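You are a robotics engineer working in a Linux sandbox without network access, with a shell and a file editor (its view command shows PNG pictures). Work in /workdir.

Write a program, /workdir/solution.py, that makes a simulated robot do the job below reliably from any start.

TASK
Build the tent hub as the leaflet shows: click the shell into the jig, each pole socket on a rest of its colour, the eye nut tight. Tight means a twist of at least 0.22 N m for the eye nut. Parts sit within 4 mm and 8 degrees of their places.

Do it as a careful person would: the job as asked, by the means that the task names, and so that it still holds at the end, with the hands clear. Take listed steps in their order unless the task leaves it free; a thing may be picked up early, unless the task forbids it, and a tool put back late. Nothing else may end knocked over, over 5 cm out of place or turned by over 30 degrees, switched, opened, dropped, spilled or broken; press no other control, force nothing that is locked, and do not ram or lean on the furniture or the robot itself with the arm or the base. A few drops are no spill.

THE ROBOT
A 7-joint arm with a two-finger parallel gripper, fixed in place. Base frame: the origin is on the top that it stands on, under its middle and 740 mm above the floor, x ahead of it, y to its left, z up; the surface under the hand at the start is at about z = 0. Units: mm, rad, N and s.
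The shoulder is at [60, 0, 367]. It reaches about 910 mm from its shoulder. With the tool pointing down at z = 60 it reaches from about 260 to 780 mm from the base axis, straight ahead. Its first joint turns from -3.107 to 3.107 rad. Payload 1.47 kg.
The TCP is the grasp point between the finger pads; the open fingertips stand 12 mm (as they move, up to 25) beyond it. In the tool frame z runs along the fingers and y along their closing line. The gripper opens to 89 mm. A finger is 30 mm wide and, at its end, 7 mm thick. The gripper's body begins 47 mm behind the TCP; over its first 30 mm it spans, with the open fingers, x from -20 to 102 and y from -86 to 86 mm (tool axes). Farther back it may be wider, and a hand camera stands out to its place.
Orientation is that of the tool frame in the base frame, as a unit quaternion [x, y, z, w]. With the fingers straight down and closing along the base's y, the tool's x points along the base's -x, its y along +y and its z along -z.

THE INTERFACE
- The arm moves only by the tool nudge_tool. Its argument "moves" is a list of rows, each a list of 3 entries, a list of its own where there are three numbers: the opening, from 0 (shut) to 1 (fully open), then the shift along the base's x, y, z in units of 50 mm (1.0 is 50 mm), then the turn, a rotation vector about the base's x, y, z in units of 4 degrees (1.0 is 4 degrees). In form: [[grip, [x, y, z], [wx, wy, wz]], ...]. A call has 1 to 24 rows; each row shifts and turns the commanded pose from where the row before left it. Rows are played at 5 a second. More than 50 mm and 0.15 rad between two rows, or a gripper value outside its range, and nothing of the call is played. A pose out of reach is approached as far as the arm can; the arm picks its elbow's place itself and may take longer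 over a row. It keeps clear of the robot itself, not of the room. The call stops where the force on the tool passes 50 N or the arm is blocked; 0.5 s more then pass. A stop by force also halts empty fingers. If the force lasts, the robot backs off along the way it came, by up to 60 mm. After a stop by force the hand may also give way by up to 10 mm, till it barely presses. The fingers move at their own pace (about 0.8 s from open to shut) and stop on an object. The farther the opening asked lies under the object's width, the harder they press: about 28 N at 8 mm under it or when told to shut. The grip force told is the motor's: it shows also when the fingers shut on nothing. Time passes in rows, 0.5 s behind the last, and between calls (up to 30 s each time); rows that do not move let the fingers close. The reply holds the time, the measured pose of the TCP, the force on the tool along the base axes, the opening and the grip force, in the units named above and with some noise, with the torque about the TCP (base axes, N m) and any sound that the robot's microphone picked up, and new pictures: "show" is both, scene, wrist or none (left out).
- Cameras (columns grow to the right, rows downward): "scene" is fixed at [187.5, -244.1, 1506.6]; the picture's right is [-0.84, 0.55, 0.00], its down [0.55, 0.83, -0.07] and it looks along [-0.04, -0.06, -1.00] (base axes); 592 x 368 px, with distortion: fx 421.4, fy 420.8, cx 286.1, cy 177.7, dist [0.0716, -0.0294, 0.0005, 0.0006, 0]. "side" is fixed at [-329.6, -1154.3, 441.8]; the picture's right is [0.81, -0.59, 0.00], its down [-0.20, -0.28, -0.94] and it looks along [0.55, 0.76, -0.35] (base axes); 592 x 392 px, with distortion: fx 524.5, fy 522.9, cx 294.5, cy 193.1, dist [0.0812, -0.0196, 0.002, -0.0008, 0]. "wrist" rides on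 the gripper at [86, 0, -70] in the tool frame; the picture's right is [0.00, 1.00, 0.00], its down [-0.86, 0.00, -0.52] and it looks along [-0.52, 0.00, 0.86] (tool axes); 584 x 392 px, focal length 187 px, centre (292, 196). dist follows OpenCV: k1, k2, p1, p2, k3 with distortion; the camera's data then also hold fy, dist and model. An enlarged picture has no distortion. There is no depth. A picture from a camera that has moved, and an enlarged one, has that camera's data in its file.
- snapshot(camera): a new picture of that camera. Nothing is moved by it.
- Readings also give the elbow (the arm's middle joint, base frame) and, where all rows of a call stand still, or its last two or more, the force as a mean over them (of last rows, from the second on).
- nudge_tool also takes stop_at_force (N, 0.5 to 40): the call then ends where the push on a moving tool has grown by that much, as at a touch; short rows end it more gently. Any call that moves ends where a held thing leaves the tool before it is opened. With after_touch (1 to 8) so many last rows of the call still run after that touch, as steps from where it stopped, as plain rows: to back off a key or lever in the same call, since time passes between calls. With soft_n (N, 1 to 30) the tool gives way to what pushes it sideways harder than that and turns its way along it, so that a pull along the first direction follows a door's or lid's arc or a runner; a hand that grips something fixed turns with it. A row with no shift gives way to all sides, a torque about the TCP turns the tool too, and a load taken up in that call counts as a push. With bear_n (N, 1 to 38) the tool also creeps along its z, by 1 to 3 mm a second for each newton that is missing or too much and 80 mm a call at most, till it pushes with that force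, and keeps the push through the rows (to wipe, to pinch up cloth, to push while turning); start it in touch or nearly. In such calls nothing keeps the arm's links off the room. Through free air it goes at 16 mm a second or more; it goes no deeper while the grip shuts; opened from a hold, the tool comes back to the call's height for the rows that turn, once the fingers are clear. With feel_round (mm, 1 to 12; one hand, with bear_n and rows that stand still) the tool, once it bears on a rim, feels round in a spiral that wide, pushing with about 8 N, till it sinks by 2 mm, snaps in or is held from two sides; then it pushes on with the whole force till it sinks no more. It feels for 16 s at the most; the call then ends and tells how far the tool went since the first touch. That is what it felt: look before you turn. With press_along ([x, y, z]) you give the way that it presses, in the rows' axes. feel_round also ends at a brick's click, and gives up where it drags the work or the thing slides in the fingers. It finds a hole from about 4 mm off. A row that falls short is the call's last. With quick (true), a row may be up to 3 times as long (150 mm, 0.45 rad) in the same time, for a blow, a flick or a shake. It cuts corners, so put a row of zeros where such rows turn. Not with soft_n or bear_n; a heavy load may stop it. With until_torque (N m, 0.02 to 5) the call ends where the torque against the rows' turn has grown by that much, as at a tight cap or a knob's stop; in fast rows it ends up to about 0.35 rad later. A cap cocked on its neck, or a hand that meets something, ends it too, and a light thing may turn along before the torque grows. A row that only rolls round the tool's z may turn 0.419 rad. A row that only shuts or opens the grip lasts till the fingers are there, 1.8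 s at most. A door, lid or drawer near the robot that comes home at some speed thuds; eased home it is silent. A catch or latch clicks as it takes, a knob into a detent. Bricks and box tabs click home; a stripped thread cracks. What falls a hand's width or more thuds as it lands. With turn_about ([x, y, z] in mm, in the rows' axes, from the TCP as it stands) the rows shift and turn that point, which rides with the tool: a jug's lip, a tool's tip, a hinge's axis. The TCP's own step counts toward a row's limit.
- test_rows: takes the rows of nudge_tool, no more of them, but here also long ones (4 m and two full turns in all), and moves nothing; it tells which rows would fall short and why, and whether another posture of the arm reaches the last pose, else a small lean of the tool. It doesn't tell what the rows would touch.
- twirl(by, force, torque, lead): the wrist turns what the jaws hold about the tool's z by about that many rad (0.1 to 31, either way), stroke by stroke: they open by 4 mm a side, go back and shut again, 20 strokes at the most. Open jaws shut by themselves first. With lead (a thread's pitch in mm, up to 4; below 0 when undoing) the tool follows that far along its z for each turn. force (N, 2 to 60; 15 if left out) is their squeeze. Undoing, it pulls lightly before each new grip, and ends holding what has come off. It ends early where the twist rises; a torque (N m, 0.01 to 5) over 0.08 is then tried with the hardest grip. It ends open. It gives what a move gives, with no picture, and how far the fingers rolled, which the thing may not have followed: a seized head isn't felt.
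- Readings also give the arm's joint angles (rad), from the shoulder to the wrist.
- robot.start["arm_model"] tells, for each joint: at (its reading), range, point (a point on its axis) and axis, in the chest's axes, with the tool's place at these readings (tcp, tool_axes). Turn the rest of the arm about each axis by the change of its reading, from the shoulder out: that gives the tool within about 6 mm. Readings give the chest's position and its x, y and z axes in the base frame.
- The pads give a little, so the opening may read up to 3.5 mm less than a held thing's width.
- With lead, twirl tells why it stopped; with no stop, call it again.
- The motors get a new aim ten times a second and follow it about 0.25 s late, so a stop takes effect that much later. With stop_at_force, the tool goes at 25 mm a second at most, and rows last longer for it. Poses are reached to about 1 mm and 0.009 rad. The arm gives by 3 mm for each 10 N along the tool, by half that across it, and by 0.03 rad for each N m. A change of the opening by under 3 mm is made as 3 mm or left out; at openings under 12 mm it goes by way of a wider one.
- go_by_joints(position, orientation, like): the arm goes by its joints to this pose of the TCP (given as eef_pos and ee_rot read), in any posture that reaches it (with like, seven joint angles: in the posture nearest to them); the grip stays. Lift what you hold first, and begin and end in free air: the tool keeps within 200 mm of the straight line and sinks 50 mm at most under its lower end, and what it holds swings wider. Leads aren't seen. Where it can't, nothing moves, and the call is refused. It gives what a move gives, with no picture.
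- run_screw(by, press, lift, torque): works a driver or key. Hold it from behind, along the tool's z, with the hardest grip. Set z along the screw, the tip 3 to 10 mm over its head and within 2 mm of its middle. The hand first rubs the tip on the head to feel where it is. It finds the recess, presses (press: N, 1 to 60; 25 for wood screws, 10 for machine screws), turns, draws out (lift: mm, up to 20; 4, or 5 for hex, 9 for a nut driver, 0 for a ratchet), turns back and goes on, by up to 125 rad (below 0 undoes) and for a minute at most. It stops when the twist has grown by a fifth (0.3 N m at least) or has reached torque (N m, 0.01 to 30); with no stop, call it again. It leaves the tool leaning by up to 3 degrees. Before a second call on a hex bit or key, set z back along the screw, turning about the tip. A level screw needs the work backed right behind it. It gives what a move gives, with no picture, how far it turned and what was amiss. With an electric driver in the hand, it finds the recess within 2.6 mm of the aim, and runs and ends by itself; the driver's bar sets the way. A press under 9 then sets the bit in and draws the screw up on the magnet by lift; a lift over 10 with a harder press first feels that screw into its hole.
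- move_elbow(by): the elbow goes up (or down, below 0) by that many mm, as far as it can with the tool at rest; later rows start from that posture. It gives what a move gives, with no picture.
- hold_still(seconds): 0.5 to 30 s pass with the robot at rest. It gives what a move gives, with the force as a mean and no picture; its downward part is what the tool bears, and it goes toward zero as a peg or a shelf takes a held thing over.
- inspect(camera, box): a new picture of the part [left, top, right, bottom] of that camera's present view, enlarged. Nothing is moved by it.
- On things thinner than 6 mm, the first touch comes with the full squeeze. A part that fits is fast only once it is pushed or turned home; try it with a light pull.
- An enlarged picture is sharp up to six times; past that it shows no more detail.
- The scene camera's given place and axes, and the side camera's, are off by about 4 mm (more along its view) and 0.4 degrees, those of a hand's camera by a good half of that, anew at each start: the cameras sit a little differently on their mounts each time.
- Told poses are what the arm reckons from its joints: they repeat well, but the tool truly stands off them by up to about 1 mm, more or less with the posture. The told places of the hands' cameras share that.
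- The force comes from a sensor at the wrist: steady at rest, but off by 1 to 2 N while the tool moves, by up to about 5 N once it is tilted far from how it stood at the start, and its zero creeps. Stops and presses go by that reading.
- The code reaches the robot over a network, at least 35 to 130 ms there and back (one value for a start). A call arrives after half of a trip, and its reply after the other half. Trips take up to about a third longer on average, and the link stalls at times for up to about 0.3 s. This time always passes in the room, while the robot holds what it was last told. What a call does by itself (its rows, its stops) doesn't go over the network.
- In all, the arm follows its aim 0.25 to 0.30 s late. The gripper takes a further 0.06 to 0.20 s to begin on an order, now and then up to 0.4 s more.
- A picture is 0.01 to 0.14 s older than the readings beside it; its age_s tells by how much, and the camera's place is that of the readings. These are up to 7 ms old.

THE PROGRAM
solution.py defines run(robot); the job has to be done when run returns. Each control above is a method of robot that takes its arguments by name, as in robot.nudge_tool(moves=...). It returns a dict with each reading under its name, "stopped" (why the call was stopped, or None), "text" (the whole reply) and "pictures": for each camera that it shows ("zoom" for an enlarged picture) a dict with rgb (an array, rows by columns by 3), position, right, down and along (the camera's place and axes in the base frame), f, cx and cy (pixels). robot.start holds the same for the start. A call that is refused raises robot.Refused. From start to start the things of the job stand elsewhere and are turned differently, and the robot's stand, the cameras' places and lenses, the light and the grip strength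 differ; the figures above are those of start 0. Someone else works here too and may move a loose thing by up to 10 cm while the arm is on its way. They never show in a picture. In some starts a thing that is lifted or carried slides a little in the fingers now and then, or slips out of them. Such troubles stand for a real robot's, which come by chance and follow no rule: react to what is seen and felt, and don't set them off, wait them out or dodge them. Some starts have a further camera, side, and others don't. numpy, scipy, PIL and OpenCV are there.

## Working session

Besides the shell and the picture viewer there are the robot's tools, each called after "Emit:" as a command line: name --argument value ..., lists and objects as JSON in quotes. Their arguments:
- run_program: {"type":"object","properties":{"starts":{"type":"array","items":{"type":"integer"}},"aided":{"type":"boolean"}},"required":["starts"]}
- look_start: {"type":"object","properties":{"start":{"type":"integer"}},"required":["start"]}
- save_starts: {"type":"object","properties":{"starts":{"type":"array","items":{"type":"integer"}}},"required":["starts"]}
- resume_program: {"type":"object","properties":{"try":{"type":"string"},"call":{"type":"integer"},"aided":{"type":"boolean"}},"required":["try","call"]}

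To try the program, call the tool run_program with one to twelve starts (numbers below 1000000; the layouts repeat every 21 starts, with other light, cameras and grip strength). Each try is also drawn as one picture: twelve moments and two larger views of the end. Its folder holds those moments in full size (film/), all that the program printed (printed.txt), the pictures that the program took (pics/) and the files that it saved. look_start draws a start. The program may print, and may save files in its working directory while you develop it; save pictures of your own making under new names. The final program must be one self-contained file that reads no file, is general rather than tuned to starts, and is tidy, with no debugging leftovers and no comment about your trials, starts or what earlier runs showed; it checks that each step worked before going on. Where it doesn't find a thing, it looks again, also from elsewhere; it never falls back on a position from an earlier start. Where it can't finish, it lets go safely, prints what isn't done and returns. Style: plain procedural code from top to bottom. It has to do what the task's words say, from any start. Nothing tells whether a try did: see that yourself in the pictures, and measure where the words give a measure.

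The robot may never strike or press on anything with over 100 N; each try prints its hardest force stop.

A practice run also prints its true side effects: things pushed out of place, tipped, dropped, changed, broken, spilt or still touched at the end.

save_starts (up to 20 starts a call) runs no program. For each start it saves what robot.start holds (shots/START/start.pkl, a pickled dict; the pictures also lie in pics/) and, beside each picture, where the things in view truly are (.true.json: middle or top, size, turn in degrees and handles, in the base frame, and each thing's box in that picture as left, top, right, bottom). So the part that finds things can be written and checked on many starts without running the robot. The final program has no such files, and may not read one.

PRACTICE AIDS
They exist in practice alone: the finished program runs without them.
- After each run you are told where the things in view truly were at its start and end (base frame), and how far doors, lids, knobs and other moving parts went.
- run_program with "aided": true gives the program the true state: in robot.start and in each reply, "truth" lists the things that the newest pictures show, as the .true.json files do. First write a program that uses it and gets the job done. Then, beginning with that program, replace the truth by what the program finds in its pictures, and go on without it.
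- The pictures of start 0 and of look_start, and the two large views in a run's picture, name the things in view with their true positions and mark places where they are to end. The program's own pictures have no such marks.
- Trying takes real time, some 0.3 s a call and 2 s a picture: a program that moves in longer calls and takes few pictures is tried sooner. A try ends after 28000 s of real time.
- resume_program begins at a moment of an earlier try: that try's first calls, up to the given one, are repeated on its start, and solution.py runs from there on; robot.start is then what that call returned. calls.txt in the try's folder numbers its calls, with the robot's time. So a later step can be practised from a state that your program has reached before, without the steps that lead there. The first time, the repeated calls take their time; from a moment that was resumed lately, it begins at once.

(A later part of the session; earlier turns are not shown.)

View /workdir/runs/058_start118/film.png

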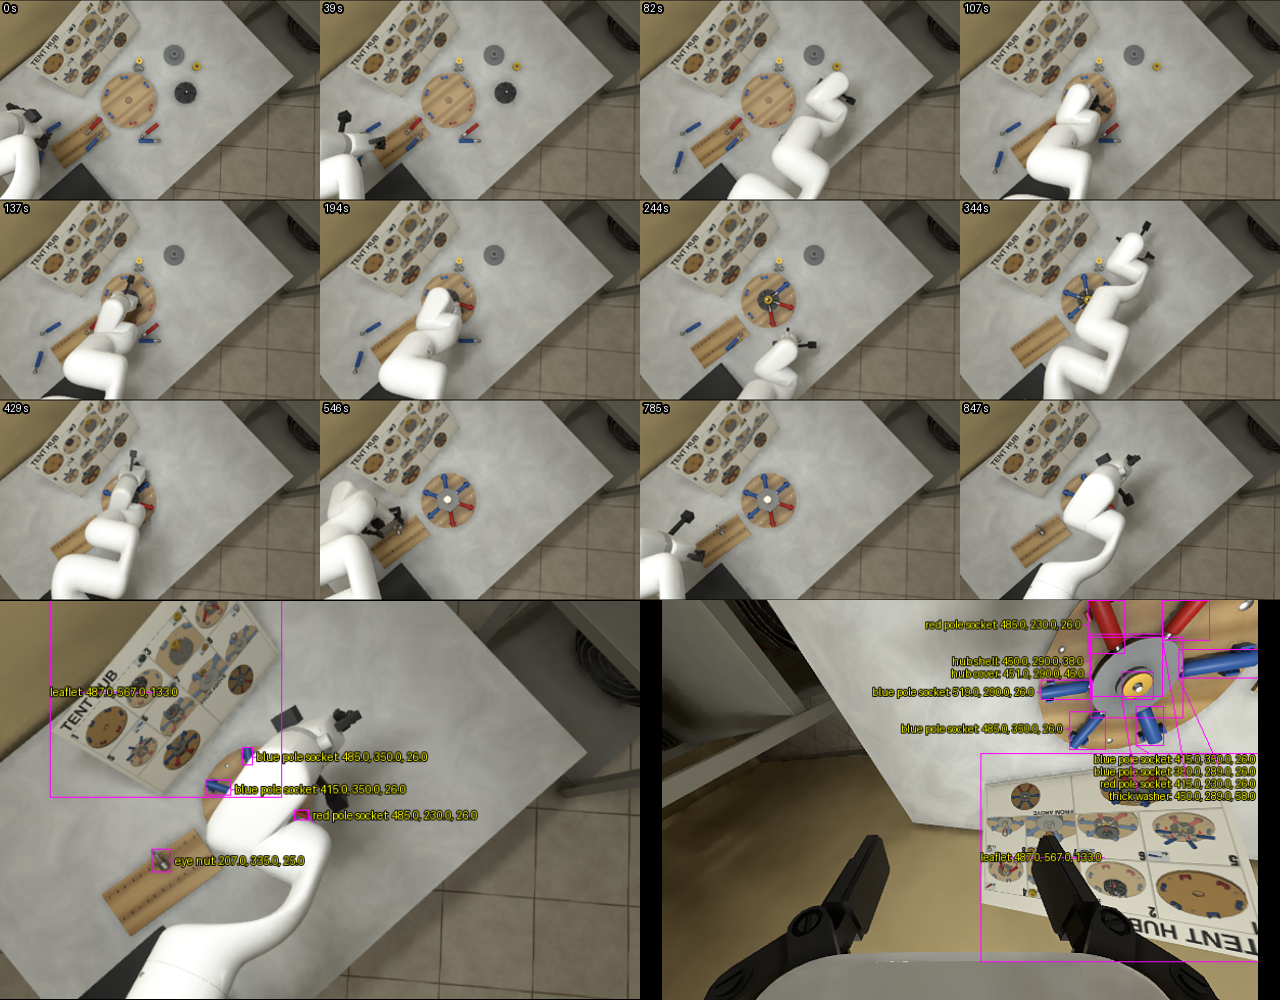

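```bash
cd /workdir; grep -n "eye nut" runs/058_start118/trace.txt | grep -v "best left" | cut -c1-220 | head -40; awk '$1>=300 && $1<=380 || /^  >/' runs/058_start118/trace.txt | grep -v "best left" | tail -n 130 | cut -c1-200 | head -150
```

```text
348:  > refit eye nut q 0.43 [591.9 353.1  16.3] tilt 76.5 yaw 123.4 moved [ 1.4 -0.   1.3] (0.0s)
375:  > plan_pick eye nut stand cost inf False op None (0.4s)
376:  > plan_pick eye nut shift cost inf False op None (0.3s)
377:CHECKPOINT handle eye nut call 251
381:  > refit eye nut q 0.45 [590.4 350.2  16.3] tilt 76.5 yaw 116.5 moved [-1.5 -2.9 -0. ] (0.3s)
382:  > plan_pick eye nut shift cost inf False op None (0.4s)
384:  > plan_push eye nut ('[574.1 378.1  34.7] tilt 36.0 yaw 42.8', array([574., 378.,  35.]), array([604., 344.,  35.])) (1.4s)
390:  > plan_pick eye nut stand cost 11.5 [596.2 355.7  31.8] tilt 36.0 yaw 127.9 op 50.8 (2.1s)
391:CHECKPOINT handle eye nut call 260
392:  > plan_pick eye nut stand cost 11.5 [596.2 355.7  31.8] tilt 36.0 yaw 127.9 op 50.8 (2.0s)
397:  > refit eye nut q 0.50 [607.2 316.8  15. ] tilt 76.0 yaw 99.4 moved [-4.2 -9.4 -1.3] (0.7s)
398:  > plan_pick eye nut stand cost 9.0 [602.  348.2  30.3] tilt 32.0 yaw 99.4 op 50.8 (1.7s)
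405:  > pick eye nut stand True (4.6s)
416:  > locate eye nut mark -0.01 [590.4 332.2  15.3] tilt 77.2 yaw 78.5 (15.1s)
417:  > plan_pick eye nut stand cost inf False op None (1.6s)
418:  > plan_pick eye nut shift cost 5.8 [598.  362.4  28.9] tilt 3.9 yaw 77.6 op 50.8 (0.7s)
419:CHECKPOINT handle eye nut call 280
420:  > plan_pick eye nut shift cost 5.8 [598.  362.4  28.9] tilt 3.9 yaw 77.6 op 50.8 (0.7s)
424:  > refit eye nut q 0.56 [591.  332.7  15.3] tilt 77.2 yaw 78.3 moved [ 0.6  0.5 -0. ] (0.3s)
425:  > plan_pick eye nut shift cost 4.2 [598.7 362.9  28.9] tilt 3.9 yaw 77.4 op 50.8 (0.6s)
435:  > pick eye nut shift True (1.9s)
450:  > locate eye nut mark -0.10 [191.6 317.7  20.4] tilt 79.9 yaw 68.0 (15.2s)
451:  > plan_pick eye nut stand cost 10.8 [203.7 349.   37.8] tilt 36.0 yaw 82.5 op 50.8 (0.9s)
452:CHECKPOINT handle eye nut call 306
453:  > plan_pick eye nut stand cost 10.8 [203.7 349.   37.8] tilt 36.0 yaw 82.5 op 50.8 (0.8s)
457:  > refit eye nut q 0.44 [191.9 316.   20.4] tilt 79.9 yaw 64.5 moved [ 0.4 -1.7  0. ] (0.4s)
459:  > plan_pick eye nut stand cost 12.8 [205.6 349.3  37.3] tilt 44.0 yaw 89.0 op 50.8 (0.8s)
467:  > pick eye nut stand False (2.9s)
468:  > plan_pick eye nut stand cost 16.1 [205.6 350.7  36.8] tilt 48.0 yaw -91.0 op 50.8 (0.8s)
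469:  > plan_pick eye nut shift cost inf False op None (0.6s)
470:CHECKPOINT handle eye nut call 316
471:  > plan_pick eye nut stand cost 16.1 [205.6 350.7  36.8] tilt 48.0 yaw -91.0 op 50.8 (0.8s)
477:  > refit eye nut q 0.22 [152.3 353.6  15. ] tilt 76.0 yaw 7.7 moved [-39.7  37.6  -5.4] (0.3s)
478:  > pick eye nut stand False (1.5s)
489:  > locate eye nut mark -0.19 [206.2 332.5   6.3] tilt 4.6 yaw 86.7 (13.4s)
556:  > survey missing ['eye nut'] (45.3s)
566:  > locate eye nut mark -0.19 [213.2 333.8   0.7] tilt 3.6 yaw 92.4 (15.2s)
633:  > survey missing ['eye nut'] (45.5s)
643:  > locate eye nut mark -0.28 [316.1 281.4   1.3] tilt 6.3 yaw 94.1 (16.3s)
710:  > survey missing ['eye nut'] (47.6s)
  > examine_held cover True [-11.7   0.   31.5] change [ 0. -0.  0.] turn [0. 0. 0.] q [0.32 0.58 0.41 0.49] (0.2s)
  > set_down left -0.3 part [450.2 290.2  35.9] tilt 0.1 yaw 14.8 target [450.6 290.   36.2] tilt 0.0 yaw 14.9 (0.0s)
  > in_place cover True q 0.62 off [ 0.2 -0.2 -0. ] turn [-0.2  0.1 -0. ] (0.4s)
  > in_place cover True q 0.60 off [-0.1 -0.1 -0. ] turn [-0.2  0.1 -0. ] (0.4s)
  > plan_pick washer seat cost 4.9 [603.1 395.1  26.5] tilt 0.2 yaw 29.9 op 41.8 (0.4s)
  > plan_pick washer seat cost 4.9 [603.1 395.1  26.5] tilt 0.2 yaw 29.9 op 41.8 (0.4s)
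  > refit washer q 0.57 [603.4 394.8  -0.1] tilt 0.2 yaw -0.3 moved [ 0.2 -0.2 -0. ] (0.1s)
  > refit eye nut q 0.43 [591.9 353.1  16.3] tilt 76.5 yaw 123.4 moved [ 1.4 -0.   1.3] (0.0s)
  > plan_pick washer seat cost 3.8 [603.4 394.9  26.5] tilt 0.2 yaw 39.7 op 41.8 (0.4s)
  > pick washer seat True (1.2s)
  > examine_held washer True [-0.1  0.1 27.1] change [0.1 0.1 0.1] turn [0. 0. 0.] q [0.24 0.7  0.66 0.68] (0.2s)
  > set_down left 15.7 part [450.6 290.   69.4] tilt 0.3 yaw 0.2 target [450.6 290.   53.7] tilt 0.0 yaw -0.1 (0.0s)
  > in_place washer True q 0.63 off [-0.4 -0.2  0. ] turn [-0.2  0.  -0. ] (0.2s)
  > in_place washer True q 0.66 off [-0.4 -0.2 -0. ] turn [-0.  0. -0.] (0.2s)
  > plan_pick eye nut stand cost inf False op None (0.4s)
  > plan_pick eye nut shift cost inf False op None (0.3s)
  > refit eye nut q 0.45 [590.4 350.2  16.3] tilt 76.5 yaw 116.5 moved [-1.5 -2.9 -0. ] (0.3s)
  > plan_pick eye nut shift cost inf False op None (0.4s)
  > plan_push eye nut ('[574.1 378.1  34.7] tilt 36.0 yaw 42.8', array([574., 378.,  35.]), array([604., 344.,  35.])) (1.4s)
  > plan_pick eye nut stand cost 11.5 [596.2 355.7  31.8] tilt 36.0 yaw 127.9 op 50.8 (2.1s)
  > plan_pick eye nut stand cost 11.5 [596.2 355.7  31.8] tilt 36.0 yaw 127.9 op 50.8 (2.0s)
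  > refit eye nut q 0.50 [607.2 316.8  15. ] tilt 76.0 yaw 99.4 moved [-4.2 -9.4 -1.3] (0.7s)
  > plan_pick eye nut stand cost 9.0 [602.  348.2  30.3] tilt 32.0 yaw 99.4 op 50.8 (1.7s)
  > pick eye nut stand True (4.6s)
  > locate eye nut mark -0.01 [590.4 332.2  15.3] tilt 77.2 yaw 78.5 (15.1s)
  > plan_pick eye nut stand cost inf False op None (1.6s)
  > plan_pick eye nut shift cost 5.8 [598.  362.4  28.9] tilt 3.9 yaw 77.6 op 50.8 (0.7s)
  > plan_pick eye nut shift cost 5.8 [598.  362.4  28.9] tilt 3.9 yaw 77.6 op 50.8 (0.7s)
  > refit eye nut q 0.56 [591.  332.7  15.3] tilt 77.2 yaw 78.3 moved [ 0.6  0.5 -0. ] (0.3s)
  > plan_pick eye nut shift cost 4.2 [598.7 362.9  28.9] tilt 3.9 yaw 77.4 op 50.8 (0.6s)
  > pick eye nut shift True (1.9s)
300 picture 60 wrist zoom 2.0
301 go_by   t521 [195.4 321.6 219.6] F [-0.1, 0.0, 0.0] T 0.0 w 88.3 0.0 [ 1.09 -0.24  0.09  2.63  0.03  0.75 -0.02]  
302 nudge 1  t521 [195.4 321.6 219.6] F [-0.3, -0.2, 0.0] T 0.0 w 88.3 0.0   mean force: [-0.12, -0.08, -0.04]
303 picture 61 wrist zoom 2.0
304 go_by   t524 [195.2 321.5 219.5] F [-0.2, -0.2, 0.2] T 0.01 w 88.3 0.1 [ 1.14 -0.23  0.04  2.62  0.01  0.75  1.74]  
305 nudge 1  t525 [195.5 321.5 219.6] F [0.0, -0.2, 0.0] T 0.0 w 88.3 0.0   mean force: [-0.09, -0.12, 0.09]
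306 picture 62 wrist zoom 2.1
  > locate eye nut mark -0.10 [191.6 317.7  20.4] tilt 79.9 yaw 68.0 (15.2s)
  > plan_pick eye nut stand cost 10.8 [203.7 349.   37.8] tilt 36.0 yaw 82.5 op 50.8 (0.9s)
  > plan_pick eye nut stand cost 10.8 [203.7 349.   37.8] tilt 36.0 yaw 82.5 op 50.8 (0.8s)
307 go_by   t546 [203.3 348.   95.9] F [-0.9, 1.0, 0.1] T 0.08 w 88.3 0.0 [ 1.28  0.58 -0.03  1.98 -0.1   1.2  -0.13]  
308 nudge 1  t547 [203.3 348.2  95.8] F [-0.8, 1.1, 0.0] T 0.08 w 50.4 0.1   mean force: [-0.8, 1.05, 0.03]
309 picture 63 wrist zoom 2.4
  > refit eye nut q 0.44 [191.9 316.   20.4] tilt 79.9 yaw 64.5 moved [ 0.4 -1.7  0. ] (0.4s)
  > refit socket rest q 0.39 [172.1 295.2  -0. ] tilt 0.0 yaw -4.3 moved [-0.2  0.7 -0. ] (0.6s)
  > plan_pick eye nut stand cost 12.8 [205.6 349.3  37.3] tilt 44.0 yaw 89.0 op 50.8 (0.8s)
310 nudge 2  t550 [205.6 348.6  95.5] F [-0.6, 1.6, 0.1] T 0.04 w 50.4 0.0   
311 nudge 4 {'stop_at_force': 6} t552 [205.  348.3  57.3] F [-1.1, 0.9, -0.1] T 0.1 w 50.4 0.1   
312 nudge 11 {'stop_at_force': 4} t555 [205.3 348.2  34.9] F [-1.0, 1.8, 0.7] T 0.11 w 50.4 0.4  stopped in row 11: the force on the tool changed by as much  
313 nudge 1  t556 [205.1 348.   35.7] F [-0.9, 1.5, 0.0] T 0.09 w 50.4 0.1   
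314 nudge 1  t557 [204.2 349.6  37.6] F [-3.6, 1.4, 6.6] T -0.09 w 30.1 27.8   mean force: [-2.2, 1.75, 3.62]
315 nudge 1  t560 [203.8 350.4  38.5] F [-1.1, 1.3, 0.0] T 0.12 w 50.4 0.1   mean force: [-1.07, 1.16, 0.18]
316 nudge 2  t561 [205.  347.8  93.9] F [-0.9, 1.4, 0.1] T 0.1 w 50.4 0.2   
  > pick eye nut stand False (2.9s)
  > plan_pick eye nut stand cost 16.1 [205.6 350.7  36.8] tilt 48.0 yaw -91.0 op 50.8 (0.8s)
  > plan_pick eye nut shift cost inf False op None (0.6s)
  > plan_pick eye nut stand cost 16.1 [205.6 350.7  36.8] tilt 48.0 yaw -91.0 op 50.8 (0.8s)
317 nudge 2  t564 [204.6 347.4 138.6] F [-1.1, 1.2, 0.1] T 0.1 w 50.4 0.0   
318 go_by   t569 [205.5 349.9 139.4] F [-1.0, 1.5, 0.3] T 0.11 w 50.4 0.1 [ 1.39  0.65 -0.11  1.78 -0.14  1.52  2.93]  
319 nudge 2  t570 [205.4 350.5  95. ] F [-1.0, 1.3, 0.2] T 0.11 w 50.4 0.1   
320 nudge 1  t570 [205.3 349.   95. ] F [-1.1, 1.4, 0.0] T 0.12 w 50.4 0.0   mean force: [-1.09, 1.33, 0.15]
321 picture 64 wrist zoom 2.9
  > refit eye nut q 0.22 [152.3 353.6  15. ] tilt 76.0 yaw 7.7 moved [-39.7  37.6  -5.4] (0.3s)
  > pick eye nut stand False (1.5s)
322 nudge 3  t572 [205.1 348.4 155.2] F [-0.9, 1.3, 0.3] T 0.07 w 88.8 0.0   
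323 go_by   t579 [203.  339.4 220. ] F [-0.5, -0.4, -0.1] T -0.01 w 88.8 0.1 [ 1.14 -0.17  0.03  2.56  0.01  0.75 -1.75]  
324 nudge 1  t579 [203.3 339.7 220.3] F [-0.3, -0.2, -0.2] T 0.0 w 88.8 0.1   mean force: [-0.26, -0.3, -0.1]
325 picture 65 wrist zoom 2.1
326 go_by   t582 [204.  339.3 219.8] F [-0.2, -0.3, 0.0] T -0.01 w 88.8 0.1 [ 1.13 -0.17  0.04  2.56  0.01  0.75 -0.  ]  
327 nudge 1  t583 [204.  339.2 219.8] F [0.1, -0.4, 0.0] T 0.0 w 88.8 0.0   mean force: [0.01, -0.28, -0.05]
328 picture 66 wrist zoom 2.0
329 go_by   t586 [203.7 339.4 219.6] F [-0.1, -0.3, -0.1] T -0.01 w 88.8 0.1 [ 1.11 -0.17  0.06  2.56  0.02  0.75  1.74]  
330 nudge 1  t587 [203.8 339.3 219.6] F [0.0, -0.4, 0.0] T -0.01 w 88.8 0.0   mean force: [-0.11, -0.3, 0.0]
331 picture 67 wrist zoom 2.1
  > locate eye nut mark -0.19 [206.2 332.5   6.3] tilt 4.6 yaw 86.7 (13.4s)
332 go_by   t604 [178.6 295.7 359.8] F [-0.3, -0.4, -0.3] T -0.01 w 88.8 0.0 [ 1.16 -0.39  0.03  2.31  0.01  1.4  -0.01]  
333 picture 68 wrist zoom 3.0
334 picture 69 wrist zoom 2.1
335 picture 70 wrist zoom 3.5
336 picture 71 wrist zoom 2.6
337 go_by   t612 [449.1 290.1 359.1] F [0.1, -0.5, -0.2] T 0.0 w 88.8 0.1 [ 0.72  0.04 -0.08  1.9   0.    1.21 -0.  ]  
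338 picture 72 wrist zoom 2.8
339 picture 73 wrist zoom 2.5
340 go_by   t618 [595.9 267.1 359.4] F [0.1, -0.8, 0.2] T 0.03 w 88.8 0.1 [ 0.47  0.13 -0.    1.94  0.    0.65  0.  ]  
341 picture 74 wrist zoom 2.9
342 picture 75 wrist zoom 2.8
343 picture 76 wrist zoom 2.7
344 picture 77 wrist zoom 2.7
345 go_by   t625 [595.8 267.3 359.4] F [0.1, -0.7, 0.3] T 0.03 w 88.8 0.1 [ 0.47  0.13 -0.    1.94  0.    0.65  0.  ]  
346 picture 78 scene zoom 2.7
347 picture 79 scene zoom 2.7
348 picture 80 scene zoom 2.7
349 picture 81 scene zoom 2.7
350 picture 82 scene zoom 2.7
351 go_by   t635 [178.  296.3 359.9] F [0.1, 0.0, 0.0] T -0.01 w 88.8 0.0 [ 1.15 -0.38  0.04  2.3   0.01  1.4  -1.58]  
352 picture 83 scene zoom 2.7
353 picture 84 scene zoom 2.7
354 picture 85 scene zoom 2.7
355 picture 86 scene zoom 2.8
356 picture 87 scene zoom 2.8
357 picture 88 scene zoom 2.8
358 go_by   t646 [178.4 296.4 359.9] F [0.0, -0.2, -0.1] T -0.01 w 88.8 0.2 [ 1.15 -0.38  0.04  2.3   0.01  1.4  -1.58]  
359 picture 89 wrist zoom 3.2
360 picture 90 wrist zoom 2.6
361 picture 91 wrist zoom 2.7
362 picture 92 wrist zoom 2.1
363 go_by   t656 [595.9 267.4 359.5] F [0.0, -0.6, 0.3] T 0.03 w 88.8 0.0 [ 0.56  0.14 -0.1   1.94  0.03  0.65  1.55]  
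364 picture 93 wrist zoom 2.2
365 picture 94 wrist zoom 3.1
366 picture 95 wrist zoom 2.4
367 picture 96 wrist zoom 3.4
  > survey missing ['eye nut'] (45.3s)
368 go_by   t668 [202.8 340.6 219.6] F [0.1, -0.3, 0.0] T -0.01 w 88.8 0.1 [ 1.11 -0.16  0.06  2.56  0.02  0.75 -2.46]  
369 nudge 1  t669 [202.9 340.7 219.7] F [0.3, -0.4, -0.1] T 0.0 w 88.8 0.1   mean force: [0.07, -0.33, 0.04]
370 picture 97 wrist zoom 2.1
371 go_by   t672 [203.1 340.2 220. ] F [0.2, -0.3, 0.0] T 0.0 w 88.8 0.0 [ 1.11 -0.17  0.06  2.56  0.02  0.75 -0.71]  
372 nudge 1  t673 [203.1 340.2 219.9] F [0.0, -0.3, 0.0] T 0.0 w 88.8 0.1   mean force: [0.1, -0.35, -0.05]
373 picture 98 wrist zoom 2.0
374 go_by   t676 [203.5 340.3 219.7] F [0.5, 0.0, -0.1] T -0.01 w 88.8 0.1 [ 1.1  -0.17  0.08  2.56  0.02  0.75  1.04]  
375 nudge 1  t677 [203.4 340.3 219.7] F [0.0, -0.4, 0.1] T -0.01 w 88.8 0.1   mean force: [0.26, -0.39, -0.11]
376 picture 99 wrist zoom 2.0
  > locate eye nut mark -0.19 [213.2 333.8   0.7] tilt 3.6 yaw 92.4 (15.2s)
377 go_by   t695 [177.8 296.6 360. ] F [0.1, 0.1, -0.1] T -0.01 w 88.8 0.2 [ 1.17 -0.39  0.02  2.3   0.01  1.4  -0.7 ]  
378 picture 100 wrist zoom 3.2
379 picture 101 wrist zoom 2.3
380 picture 102 wrist zoom 3.2
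  > survey missing ['eye nut'] (45.5s)
  > locate eye nut mark -0.28 [316.1 281.4   1.3] tilt 6.3 yaw 94.1 (16.3s)
  > survey missing ['eye nut'] (47.6s)
```

```bash
cd /workdir/dev; cat p6_find.py
```

```text
# ---------------------------------------------------------------- knowing where things are

# The parts in the leaflet's order: how many there are, and the mark above which a sighting is trusted.
PARTS = {'shell': (1, 0.36), 'buffer ring': (1, 0.6), 'red socket': (2, 0.45), 'blue socket': (4, 0.45),
         'cover': (1, 0.66), 'washer': (1, 0.57), 'eye nut': (1, 0.41)}
# How far a dropped part's axis may lean from upright, and how it may be turned about that axis (degrees).
RESTING = {'shell': ((0, 14, 28), range(0, 60, 8)), 'buffer ring': (range(0, 91, 18), [0]),
           'red socket': (range(54, 127, 12), [0]), 'blue socket': (range(54, 127, 12), [0]),
           'cover': (range(0, 41, 10), [0]), 'washer': (range(0, 91, 18), [0]), 'eye nut': ((0, 68, 86, 104, 122), (65, 90, 115))}
FLAT = [20, 20, 0.05, 0.001, 0.001, 0.3]
LEVEL = [5, 5, 0.05, 0.002, 0.002, 0.3], (5, 3, 2, 1.2, 0.8)
LOOSE = [5, 5, 5, 0.2, 0.2, 0.2], (5, 4, 3, 2, 1.5, 1, 0.8)


def station(place, spin=0, pitch=0):
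    """The tool pointing down, its camera turned by the spin from outward and raised by the pitch (degrees)."""
    return (frame(place, (heading(outward(place)) + spin * DEG) * Z) @ frame(turn=np.pi * X) @ frame(turn=pitch * DEG * Y))


def vantage(place, height, spin):
    """A pose in easy reach, over the place or near it, in which the tool points at the place."""
    spot = SHOULDER + np.clip(radius(place), 320, 600) * outward(place) + height * Z
    lean = np.cross(-Z, unit(place * [1, 1, 0] - spot))
    return moved(station(spot, spin), turn=lean)


def jig_pose():
    return things_named('jig')[0]['pose']


def grounded(places):
    """The places, set on the table, the jig or the socket rest."""
    places = places * [1, 1, 0]
    for thing in things_named('jig') + things_named('socket rest'):
        plate = MODELS[thing['name']]['shape'][:1]
        places[depth(plate, put(inv(thing['pose']), places + Z)) < 0, 2] = plate[0]['corners'][:, 2].max()
    return places


def find_jig(robot):
    """Look for the jig from above the start, then from further places. Gives its rough pose and the views."""
    views = []
    lift(robot, max(380 - state['tool'][2, 3], 0))
    first = state['tool']
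    for swing, inward in ((0, 0), (0, 1), (25, 1), (-25, 1), (55, 1), (-55, 1)):
        if inward:
            place = SHOULDER + put(frame(turn=swing * DEG * Z), 330 * outward(first[:3, 3])) + 420 * Z
            travel(robot, station(place, (heading(first[:3, 0]) - heading(outward(first[:3, 3]))) / DEG))
        views += [take(robot, camera, np.zeros(2), 1) for camera in ('scene', 'wrist')]
        fits = [fit([view], 'jig', pose, FLAT, (8, 5, 3, 2)) for view in views[-2:]
                for _, pose in search([view], 'jig', grid(800, 6) + SHOULDER, 6)]
        if fits and max(good for _, good in fits) > 0.33:
            return max(fits, key=lambda result: result[1])[0], views
    raise RuntimeError('the jig was not found')


def shown(views, name, pose):
    return max(quality(view, name, pose) * share_seen(view, name, pose) for view in views)


def learn_room(robot):
    """Find the jig and the leaflet, calibrate the wrist camera on the jig and read the colours of its rests."""
    jig, views = find_jig(robot)
    centre = jig[:3, 3]
    spin = np.angle(np.exp(1j * (heading(state['tool'][:3, 0]) - heading(outward(state['tool'][:3, 3]))))) / DEG
    travel(robot, station(centre + 380 * Z, spin))
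    places = grid(300, 8)
    for spin, pitch in ((0, 18), (80, 15), (-80, 15), (150, 15)):
        travel(robot, station(centre + 380 * Z, spin, pitch))
        views += [take(robot, camera, np.zeros(2), 1) for camera in ('scene', 'wrist')]
        found = search(views[-5:], 'leaflet', centre + places[np.linalg.norm(places, axis=1) > 125], 8, facing=centre)
        leaflet = fit(views[-5:], 'leaflet', found[0][1], FLAT, (12, 8, 5, 3))[0]
        if shown(views, 'leaflet', leaflet) > 0.33:
            break
    else:
        raise RuntimeError('the leaflet was not found')
    state['things'] += [dict(name='leaflet', pose=leaflet), dict(name='jig', pose=jig)]

    close = []
    for spin, pitch, height in ((0, 18, 150), (-95, 0, 130), (95, 0, 130), (0, 0, 90)):
        if travel(robot, station(centre + height * Z, spin, pitch)):
            close.append(look(robot, put(jig, corners_of('jig')), 25))
    found = search(close, 'jig', centre + grid(36, 3), 3) if len(close) > 2 else []
    if found:
        jig, state['fix']['wrist'] = calibrate(close, found[0][1])
    if not found or np.median([quality(view, 'jig', jig) for view in close]) < 0.25:
        raise RuntimeError('the jig could not be measured')
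    far = [dict(view, pose=view['pose'] @ state['fix']['wrist']) for view in views[1::2]]
    fits = [fit(far, 'leaflet', moved(leaflet, shift), FLAT, (12, 8, 5, 3, 2))[0] for shift in grid(17, 12)]
    things_named('leaflet')[0]['pose'] = max([leaflet] + fits, key=lambda pose: shown(far, 'leaflet', pose))
    things_named('jig')[0]['pose'] = jig
    rests = put(jig, 104 * around(SIXTHS[:, None] + np.linspace(-0.12, 0.12, 7)) + 17 * Z)
    colours = np.sum([sample(view['rgb'], project(view, rests)) * in_sight(view, rests)[..., None] for view in close], (0, 2))
    reds = np.argsort(colours[:, 2] / colours[:, 0])[:2]
    state['rests'] = ['red socket' if i in reds else 'blue socket' for i in range(6)]


def missing():
    return [name for name, (count, _) in PARTS.items() if len(things_named(name)) < count]


def forget(thing):
    state['things'] = others(thing)
    state['lost'][thing['name']] = middle_of(thing['name'], thing['pose']) * [1, 1, 0]


def overlaps(name, pose, margin=5):
    """Whether a part at this pose would be where another one is known to be."""
    def inside(a, b):
        return np.mean(depth(MODELS[a[0]]['shape'], put(inv(a[1]) @ b[1], MODELS[b[0]]['painted'])) < margin) > 0.3
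    return any(inside((t['name'], t['pose']), (name, pose)) or inside((name, pose), (t['name'], t['pose']))
               for t in state['things'] if t['name'] in PARTS)


def adopt(sightings, lowest):
    for mark, name, pose in sorted(sightings, key=lambda sighting: -sighting[0]):
        middle = middle_of(name, pose)
        doubted = any(name == other and np.linalg.norm((middle - place)[:2]) < 15 for other, place in state['doubted'])
        if mark > lowest + 0.1 * doubted and name in missing() and not overlaps(name, pose):
            state['things'].append(dict(name=name, pose=pose))
            if abs(middle[2]) < 12 and not grounded(middle[None])[0, 2]:
                state['table'].append(middle)


def scan(view):
    """Sightings of the missing parts in a view, as (mark, name, pose)."""
    places = jig_pose()[:3, 3] + grid(640, 3)
    places = places[(radius(places) < 950) & in_sight(view, places)]
    sightings = []
    for name in missing():
        for score, pose in search([view], name, grounded(places), 3, 2 * PARTS[name][0] + 1):
            pose, good = fit([view], name, pose, [5, 5, 0.3, 0.01, 0.01, 0.3], (4, 3, 2, 1.5))
            sightings.append(((score + good) / 2 - PARTS[name][1] - max(0.85 - share_seen(view, name, pose), 0), name, pose))
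    return sightings


def find_board(view):
    """Keep the best sighting of the socket rest, which is in the way of the fingers."""
    places = grid(480, 6)
    for score, pose in search([view], 'socket rest', jig_pose()[:3, 3] + places[np.linalg.norm(places, axis=1) > 170], 6):
        pose, good = max((fit([view], 'socket rest', pose @ frame(turn=turn * Z), FLAT, (8, 5, 3, 2)) for turn in (0, np.pi)),
                         key=lambda result: result[1])
        if (score + good) / 2 > max([0.42] + [t['mark'] for t in things_named('socket rest')]):
            state['things'] = [t for t in state['things'] if t['name'] != 'socket rest']
            state['things'].append(dict(name='socket rest', pose=pose, mark=(score + good) / 2))


def survey(robot, wanted, spin=0):
    """Look over the table patch by patch, from several places and with both cameras, till the wanted parts are found."""
    table, sightings = things_named('leaflet')[0]['pose'].copy(), []
    table[:3, 3] = jig_pose()[:3, 3]
    patches = put(table, [(x, y, 0) for x in (0, -220, 220, -440, 440) for y in (-140, 100)])
    for along, turn, camera in ((-300, 0, 'wrist'), (0, 0, 'wrist'), (300, 0, 'wrist'), (300, 0, 'scene'),
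                                (-300, 90, 'scene'), (-300, 90, 'wrist'), (300, -90, 'wrist')):
        place = put(table, along * X)
        board_sure = state['surveyed'] or any(t['mark'] > 0.55 for t in things_named('socket rest'))
        if board_sure and not set(wanted) & set(missing()):
            break
        if not travel(robot, vantage(place, 360, spin + turn)):
            continue
        if not board_sure:
            find_board(take(robot, camera, np.zeros(2), 1))
        for patch in patches:
            near = abs(put(inv(table), patch)[0] - along) < 170
            if set(wanted) & set(missing()) and in_sight(camera_view(camera), patch[None])[0] and near == (camera == 'wrist'):
                sightings += scan(look(robot, patch[None], 165, camera))
                adopt(sightings, 0)
    adopt(sightings, -0.1)
    state['surveyed'] = True


def likely_places(views, name, centre):
    """The places round the centre where a part can rest and the views show its colour and some edges."""
    places = np.vstack([centre + grid(150, 3) + height * Z for height in range(0, 84, 4)])
    room = room_near(centre, 1, state['things'])
    places = places[(places[:, 2] < 30) | (clearance(room, places[:, None] - 25 * Z, 0) < MODELS[name]['size'])]
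    for thing in state['things']:
        places = places[depth(MODELS[thing['name']]['shape'], put(inv(thing['pose']), places)) > -1]
    marks = []
    for view in views:
        colour, edges = (cv2.GaussianBlur(np.float32(image), (0, 0), 6 / pixel_size(view, centre))
                         for image in (tinted(name, view['rgb']), np.linalg.norm(edge_field(view, 1), axis=-1)))
        marks.append(map_coordinates(colour * edges, project(view, places).T[::-1], order=1))
    return places[np.argsort(-np.sqrt(marks).mean(0))[:6000]]


def any_attitudes(name):
    """The ways in which a part may have come to rest, with its middle at the origin."""
    leans, spins = RESTING[name]
    middle, step = frame(-middle_of(name, np.eye(4))), 5 / MODELS[name]['size']
    return [frame(turn=turn * Z) @ frame(turn=lean * DEG * Y) @ frame(turn=spin * DEG * Z) @ middle
            for lean in leans for spin in (spins if lean or name != 'eye nut' else range(0, 180, 12))
            for turn in np.linspace(0, 2 * np.pi, int(2 * np.pi * np.sin(lean * DEG) / step) + 1, endpoint=False)]


def locate(views, name, centre):
    """The best sighting of a part that lies anyhow near the centre, as (mark, name, pose)."""
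    sightings = [(-1, name, None)]
    for view in views:
        view['screens'] += [(MODELS[t['name']]['shape'], t['pose']) for t in state['things'] if t['name'] in PARTS]
        for twin in things_named(name):
            pixels = project(view, put(twin['pose'], corners_of(name))).round().clip(-9999, 9999)
            cv2.fillConvexPoly(view['rgb'], cv2.convexHull(np.int32(pixels)), 0)
    for _, pose in search(views, name, likely_places(views, name, centre), 3, 10, any_attitudes(name)):
        pose = fit(views, name, pose, [8, 8, 8, 0.3, 0.3, 0.3], (5, 4, 3, 3, 2, 1.5, 1))[0]
        marks = [quality(view, name, pose) * min(share_seen(view, name, pose) / 0.7, 1) for view in views]
        sunk = max(-put(pose, corners_of(name))[:, 2].min(), 0)
        if sunk < 6 and not overlaps(name, pose, 1):
            sightings.append((np.mean(marks) - min(PARTS[name][1], 0.55), name, moved(pose, sunk * Z)))
    return max(sightings, key=lambda sighting: sighting[0])


def knocked_away(views):
    """Update the loose parts that the views show. Those that have left their places are forgotten; gives their names."""
    names = []
    for thing in [t for t in state['things'] if t['name'] in PARTS and 'seated' not in t]:
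        fits = [refit(view, thing, 0) for view in views if share_seen(view, thing['name'], thing['pose']) > 0.8]
        thing['pose'], good = max(fits, key=lambda result: result[1], default=(thing['pose'], 1))
        if good < 0.28:
            forget(thing)
            names.append(thing['name'])
    return names


def seek(robot, name, attempt):
    """Look for a missing part, and for any that it has knocked away, from three sides of the place where it was lost;
    then over the whole table."""
    place, spin, wanted, views = state['lost'].get(name), (0, 40, -40)[attempt % 3], [name], []
    state['opening'] = 89
    for turn in (100, 0, -100):
        if place is not None and travel(robot, vantage(place, 220, spin + turn)):
            stay(robot)
            views.append(look(robot, place[None], 150))
    if len(views) > 1:
        wanted += knocked_away(views)
        for other in wanted:
            mark, _, pose = locate(views, other, place)
            if mark > -0.1:
                state['things'].append(dict(name=other, pose=pose))
    if set(wanted) & set(missing()):
        survey(robot, wanted, spin)


def shine(view, socket, unseen=0.03):
    """How much fine light and shade there is where a socket at this pose has its steel ball."""
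    ball = put(socket, -40.2 * Z)
    if not in_sight(view, ball[None] + 9 * Z)[0]:
        return unseen
    tone, scale = view['tone'].mean(2), pixel_size(view, ball)
    detail = cv2.GaussianBlur(tone, (0, 0), 0.7 / scale) - cv2.GaussianBlur(tone, (0, 0), 3 / scale)
    return np.sqrt(np.mean(sample(detail, project(view, ball) + grid(7, 0.7)[None, :, :2] / scale) ** 2))


def refit(view, thing, reach):
    """The best pose of a thing near where it was, and the quality of that fit."""
    name, pose = thing['name'], thing['pose']
    starts = [(pose, 0.04)]
    if name == 'socket rest':
        starts = [(pose @ frame(x * X, turn * Z), 0.06 * (x == 0) + 0.02 * (turn == 0)) for x in (0, -41, 41) for turn in (0, np.pi)]
    elif reach:
        starts += [(start, 0) for _, start in search([view], name, grounded(middle_of(name, pose) + grid(reach, 2)), 2, 3)]
    fits = [(*fit([view], name, start, *LEVEL), bonus) for start, bonus in starts]
    pose, good, _ = max(fits, key=lambda result: result[1] + result[2])
    if reach and 'socket' in name:
        ends = (pose, good, 0.04), (*fit([view], name, pose @ frame(32.3 * Z, np.pi * Y), *LEVEL), 0)
        pose, good, _ = max(ends, key=lambda end: end[1] + end[2] + 5 * min(shine(view, end[0]), 0.05))
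    if name != 'socket rest':
        loose, better = fit([view], name, pose, *LOOSE)
        sunk = max(-put(loose, corners_of(name))[:, 2].min(), 0)
        leans = np.linalg.norm(loose[2, :3] - pose[2, :3]) > 4 * DEG
        if better > good + (0.06 if leans and sunk < 2 else 0.17):
            return moved(loose, sunk * Z), better
    return pose, good


def examine(robot, thing):
    """Look closely at a loose part and at its neighbours. A part that isn't there is forgotten."""
    name = thing['name']
    view = look(robot, put(thing['pose'], corners_of(name)), 40)
    pose, good = refit(view, thing, 30)
    glare = np.mean(sample(view['rgb'], edges_of(view, name, pose, 2)[1][None]).min(-1) > 245)
    if good < 0.28 * (1 - glare) or share_seen(view, name, pose) < 0.4:
        state['doubted'].append((name, middle_of(name, thing['pose'])))
        forget(thing)
        return False
    thing['pose'] = pose
    for other in others(thing):
        if other['name'] in (*PARTS, 'socket rest') and not other.get('seated') and share_seen(view, other['name'], other['pose']) > 0.45:
            pose, good = refit(view, other, 0)
            if good > (0.25 if other['name'] == 'socket rest' else 0.35):
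                other['pose'] = pose
    return True


def alike(pose, seat):
    return np.linalg.norm((pose - seat)[:3, 3]) < 3.5 and pose[:3, 2] @ seat[:3, 2] > np.cos(6 * DEG)


def in_place(robot, thing, seat):
    """Whether a picture shows the part in its seat, and not missing, reversed or cocked on the post."""
    name, least = thing['name'], 0.3
    view = look(robot, put(seat, corners_of(name)), 20)
    view['screens'] += [(MODELS[t['name']]['shape'], t['pose']) for t in others(thing) if t.get('seated')]
    view['edges only'] = True
    if 'socket' not in name:
        cocked = max(fit([view], name, moved(seat, 10 * Z, 0.45 * way), *LOOSE)[1] for way in around(SIXTHS))
        least = max(0.45, cocked - 0.2)
    pose, good = fit([view], name, seat, [3, 3, 0.2, 0.01, 0.01, 0.05], (4, 3, 2, 1.2, 0.8))
    return good > least and alike(pose, seat) and ('socket' not in name or shine(view, pose, 1) > 0.05)


def examine_held(robot):
    """Measure how the held part sits in the fingers. Tells whether it was seen there."""
    name, pose = state['held']['name'], inv(state['grip'])
    view = look(robot, put(state['tool'] @ pose, corners_of(name)), 10)
    stretch = np.diag([1, GRIPS[name][0] / state['width'] if name == 'buffer ring' else 1, 1, 1])
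    view.update({'pose': stretch @ state['mount'] @ state['fix']['wrist'], 'edges only': True,
                 'screens': [(hand_shape(state['width'])[1:], stretch)]})
    sunk = [fit([view], name, moved(pose, -slide * state['tool'][2, :3]), [0.2] * 3 + [0.005] * 3, (1.5, 1, 0.7, 0.5))
            for slide in np.arange(0, 13, 1.5)]
    snug, good = max(sunk, key=lambda result: result[1] + 0.04 * (result is sunk[0]))
    shifts, pad = grid(15, 1.5)[:, [0, 2, 1]], (fingertip(state['width']) - 5) * Z
    starts = []
    for pitch in np.arange(-30, 31, 6) * DEG:
        turned = frame(pad, pitch * Y) @ frame(-pad) @ pose
        scores = agreement(view, name, turned, shifts, 1.5) - 0.008 * np.linalg.norm(shifts, axis=1)
        starts.append((scores.max(), moved(turned, shifts[scores.argmax()])))
    starts = [snug] + [start for _, start in sorted(starts, key=lambda start: -start[0])[:3]]
    slid, better = max((fit([view], name, start, [1, 0.5, 1, 0.02, 0.05, 0.05], (2.5, 1.5, 1, 0.7, 0.5)) for start in starts),
                       key=lambda result: result[1] - 0.012 * np.linalg.norm(gap(pose, result[0])[0]))
    if max(good, better) > 0.25:
        state['grip'] = inv(slid if better > good + 0.1 else snug)
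    return max(good, better) > 0.25
```

```bash
cd /workdir; sed -n '370,452p' runs/058_start118/trace.txt | cut -c1-190
```

```text
  > in_place washer True q 0.63 off [-0.4 -0.2  0. ] turn [-0.2  0.  -0. ] (0.2s)
249 go_by   t412 [449.8 289.5 149.7] F [0.0, -0.2, -0.1] T 0.01 w 38.4 0.0 [ 0.61  0.26  0.03  2.37 -0.03  0.3   0.02]  
250 nudge 1  t414 [449.8 289.6 149.6] F [0.3, -0.3, 0.1] T 0.01 w 88.8 0.1   mean force: [0.06, -0.29, -0.02]
251 picture 53 wrist zoom 5.7
  > in_place washer True q 0.66 off [-0.4 -0.2 -0. ] turn [-0.  0. -0.] (0.2s)
  > plan_pick eye nut stand cost inf False op None (0.4s)
  > plan_pick eye nut shift cost inf False op None (0.3s)
CHECKPOINT handle eye nut call 251
252 go_by   t417 [544.8 351.4 149.9] F [-0.1, -0.2, 0.1] T 0.0 w 88.8 0.1 [ 0.6   0.53  0.03  1.96 -0.03  0.41  0.02]  
253 nudge 1  t418 [544.7 351.5 149.9] F [0.1, -0.2, 0.3] T 0.01 w 88.8 0.0   mean force: [-0.04, -0.24, 0.19]
254 picture 54 wrist zoom 3.9
  > refit eye nut q 0.45 [590.4 350.2  16.3] tilt 76.5 yaw 116.5 moved [-1.5 -2.9 -0. ] (0.3s)
  > plan_pick eye nut shift cost inf False op None (0.4s)
255 nudge 1  t420 [544.7 351.5 149.8] F [0.0, -0.3, 0.2] T 0.01 w 0.0 22.8   mean force: [-0.03, -0.27, 0.18]
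  > plan_push eye nut ('[574.1 378.1  34.7] tilt 36.0 yaw 42.8', array([574., 378.,  35.]), array([604., 344.,  35.])) (1.4s)
256 go_by   t424 [573.4 376.7  92.4] F [-0.2, -0.6, 0.1] T 0.03 w 0.0 22.7 [ 0.66  0.76 -0.04  2.03 -0.08 -0.28  0.  ]  
257 nudge 20 {'stop_at_force': 4} t429 [573.6 377.4  35.2] F [-0.1, -0.5, 0.3] T 0.03 w 0.0 22.1   
258 nudge 12 {'stop_at_force': 8} t432 [603.5 343.1  34.7] F [-0.2, -0.1, 0.2] T 0.01 w 0.0 23.0   
259 nudge 1  t433 [601.9 345.2  37.6] F [-0.2, -0.6, 0.1] T 0.04 w 0.0 23.0   
260 nudge 5  t434 [600.9 345.7  96. ] F [0.1, -0.4, 0.3] T 0.03 w 0.0 23.3   
  > plan_pick eye nut stand cost 11.5 [596.2 355.7  31.8] tilt 36.0 yaw 127.9 op 50.8 (2.1s)
CHECKPOINT handle eye nut call 260
  > plan_pick eye nut stand cost 11.5 [596.2 355.7  31.8] tilt 36.0 yaw 127.9 op 50.8 (2.0s)
261 go_by   t440 [601.1 353.1  93.1] F [-0.5, -0.1, 0.2] T 0.0 w 0.0 22.4 [ 0.77  0.79 -0.18  1.72 -0.26  0.4  -0.63]  
262 go_by   t442 [595.7 354.5  89.7] F [-1.1, 0.6, 0.0] T 0.03 w 0.0 22.9 [ 1.03  1.02 -0.38  1.35 -0.37  0.94 -1.18]  
263 nudge 1  t443 [596.1 354.8  89.7] F [-0.7, 0.8, 0.3] T 0.0 w 50.4 0.0   mean force: [-0.81, 0.67, 0.36]
264 picture 55 wrist zoom 2.4
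  > refit eye nut q 0.50 [607.2 316.8  15. ] tilt 76.0 yaw 99.4 moved [-4.2 -9.4 -1.3] (0.7s)
  > plan_pick eye nut stand cost 9.0 [602.  348.2  30.3] tilt 32.0 yaw 99.4 op 50.8 (1.7s)
265 nudge 5  t447 [600.4 348.4  88.4] F [-0.7, 1.5, 0.0] T 0.02 w 50.4 0.1   
266 nudge 4 {'stop_at_force': 6} t449 [601.5 347.3  50.1] F [-0.7, 1.0, 0.3] T 0.04 w 50.4 0.0   
267 nudge 11 {'stop_at_force': 4} t453 [602.  347.1  26.9] F [-0.9, 0.6, 0.9] T 0.05 w 50.4 0.0  stopped in row 11: the force on the tool changed by as much  
268 nudge 1  t454 [601.7 347.   27.8] F [-0.8, 0.9, 0.3] T 0.05 w 50.4 0.1   
269 nudge 1  t456 [601.7 347.3  28.3] F [-0.8, 0.8, 0.4] T 0.04 w 38.7 27.6   mean force: [-0.78, 1.06, 0.49]
270 nudge 4  t457 [601.6 347.1  62.3] F [-0.4, 0.9, 0.2] T 0.02 w 6.1 2.3  stopped in row 4: the held thing left the tool; the commande 
  > pick eye nut stand True (4.6s)
271 nudge 1  t458 [601.5 347.1  62.8] F [-0.7, 0.9, 0.0] T 0.03 w 0.0 20.9  stopped in row 1: the held thing left the tool; the commande mean force: [-0.62, 0.92, 0.08]
272 go_by   t460 [567.1 319.3 219.6] F [-0.2, -0.2, 0.0] T 0.0 w 0.0 21.2 [ 0.57  0.42 -0.    1.86  0.    0.67 -1.75]  
273 nudge 1  t462 [567.3 319.4 219.7] F [-0.2, -0.4, 0.2] T 0.01 w 88.8 0.1   mean force: [-0.13, -0.28, 0.09]
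274 picture 56 wrist zoom 2.1
275 go_by   t465 [566.3 319.7 220. ] F [0.1, -0.3, 0.4] T 0.02 w 88.8 0.1 [ 0.56  0.42  0.    1.86 -0.    0.67 -0.  ]  
276 nudge 1  t466 [566.3 319.4 219.9] F [0.0, -0.2, 0.0] T 0.0 w 88.8 0.1   mean force: [0.05, -0.27, -0.01]
277 picture 57 wrist zoom 2.1
278 go_by   t469 [566.8 319.5 220.1] F [-0.2, -0.4, 0.4] T 0.01 w 88.8 0.0 [ 0.59  0.42 -0.03  1.86  0.02  0.66  1.73]  
279 nudge 1  t470 [566.8 319.5 220.1] F [-0.1, -0.2, 0.3] T 0.0 w 88.8 0.1   mean force: [-0.04, -0.31, 0.22]
280 picture 58 wrist zoom 2.1
  > locate eye nut mark -0.01 [590.4 332.2  15.3] tilt 77.2 yaw 78.5 (15.1s)
  > plan_pick eye nut stand cost inf False op None (1.6s)
  > plan_pick eye nut shift cost 5.8 [598.  362.4  28.9] tilt 3.9 yaw 77.6 op 50.8 (0.7s)
CHECKPOINT handle eye nut call 280
  > plan_pick eye nut shift cost 5.8 [598.  362.4  28.9] tilt 3.9 yaw 77.6 op 50.8 (0.7s)
281 go_by   t492 [597.5 361.7  87.1] F [-0.1, -0.2, -0.1] T 0.0 w 88.8 0.1 [ 0.54  0.96  0.06  1.3   0.01  0.93 -0.79]  
282 nudge 1  t493 [597.5 361.6  86.9] F [-0.1, -0.2, -0.3] T -0.01 w 50.9 0.1   mean force: [-0.04, -0.04, -0.21]
283 picture 59 wrist zoom 2.7
  > refit eye nut q 0.56 [591.  332.7  15.3] tilt 77.2 yaw 78.3 moved [ 0.6  0.5 -0. ] (0.3s)
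  > plan_pick eye nut shift cost 4.2 [598.7 362.9  28.9] tilt 3.9 yaw 77.4 op 50.8 (0.6s)
284 nudge 1  t495 [598.4 362.4  87.2] F [-0.1, 0.0, -0.3] T 0.0 w 50.9 0.1   
285 nudge 4 {'stop_at_force': 6} t497 [598.4 361.5  48.8] F [-0.1, 0.0, 0.1] T -0.01 w 50.9 0.0   
286 nudge 1  t498 [598.3 361.4  49.1] F [-0.2, -0.1, -0.1] T -0.02 w 50.9 0.0   
287 nudge 1  t498 [598.  362.9  48.9] F [0.0, 0.0, 0.0] T 0.0 w 50.9 0.0   
288 nudge 1  t499 [598.9 362.3  49.3] F [0.1, 0.0, -0.1] T 0.0 w 50.9 0.1   
289 nudge 11 {'stop_at_force': 4} t502 [598.3 362.1  24.4] F [0.2, 0.1, 0.4] T 0.0 w 50.9 0.8  stopped in row 11: the force on the tool changed by as much  
290 nudge 1  t503 [598.5 361.7  25.1] F [-0.1, 0.1, -0.3] T 0.0 w 50.9 0.0   
291 nudge 1  t505 [598.8 361.8  25.5] F [0.0, -0.3, 0.5] T 0.0 w 38.7 28.2   mean force: [0.03, -0.26, 0.21]
292 nudge 4  t506 [598.3 362.   60. ] F [-0.2, -0.2, -1.1] T 0.0 w 38.7 27.8   
  > pick eye nut shift True (1.9s)
293 nudge 1  t509 [598.5 362.5  75.3] F [0.0, -0.2, -0.8] T 0.0 w 38.7 28.4   
294 go_by   t511 [329.9 330.7  78.3] F [0.0, 0.2, -0.8] T 0.0 w 38.7 28.2 [ 0.79  0.4   0.08  2.36  0.    0.42 -0.57]  
295 go_by   t512 [196.8 324.7  80.9] F [-0.1, 0.0, -0.2] T 0.01 w 38.1 0.2 [ 1.15  0.23  0.02  2.64  0.03  0.29 -0.37]  
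296 go_by   t512 [195.9 326.   80.3] F [-0.2, 0.6, 0.0] T 0.0 w 0.0 19.9 [ 1.15  0.24  0.03  2.64  0.03  0.29 -0.37] the held thing left the tool; the commanded pose is now the  stopped: the
297 nudge 1  t513 [196.5 325.8  80.2] F [0.2, 0.0, 0.2] T 0.0 w 0.0 20.7   mean force: [-0.09, 0.0, 0.05]
298 go_by   t516 [195.4 321.5 220.4] F [-0.4, 0.1, -0.1] T 0.0 w 0.0 20.8 [ 1.17 -0.24  0.    2.63 -0.    0.75 -1.74]  
299 nudge 1  t518 [195.4 321.6 220.3] F [-0.1, 0.0, -0.3] T 0.0 w 88.3 0.0   mean force: [-0.29, 0.04, -0.13]
300 picture 60 wrist zoom 2.0
301 go_by   t521 [195.4 321.6 219.6] F [-0.1, 0.0, 0.0] T 0.0 w 88.3 0.0 [ 1.09 -0.24  0.09  2.63  0.03  0.75 -0.02]  
302 nudge 1  t521 [195.4 321.6 219.6] F [-0.3, -0.2, 0.0] T 0.0 w 88.3 0.0   mean force: [-0.12, -0.08, -0.04]
303 picture 61 wrist zoom 2.0
304 go_by   t524 [195.2 321.5 219.5] F [-0.2, -0.2, 0.2] T 0.01 w 88.3 0.1 [ 1.14 -0.23  0.04  2.62  0.01  0.75  1.74]  
305 nudge 1  t525 [195.5 321.5 219.6] F [0.0, -0.2, 0.0] T 0.0 w 88.3 0.0   mean force: [-0.09, -0.12, 0.09]
306 picture 62 wrist zoom 2.1
  > locate eye nut mark -0.10 [191.6 317.7  20.4] tilt 79.9 yaw 68.0 (15.2s)
  > plan_pick eye nut stand cost 10.8 [203.7 349.   37.8] tilt 36.0 yaw 82.5 op 50.8 (0.9s)
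CHECKPOINT handle eye nut call 306
```

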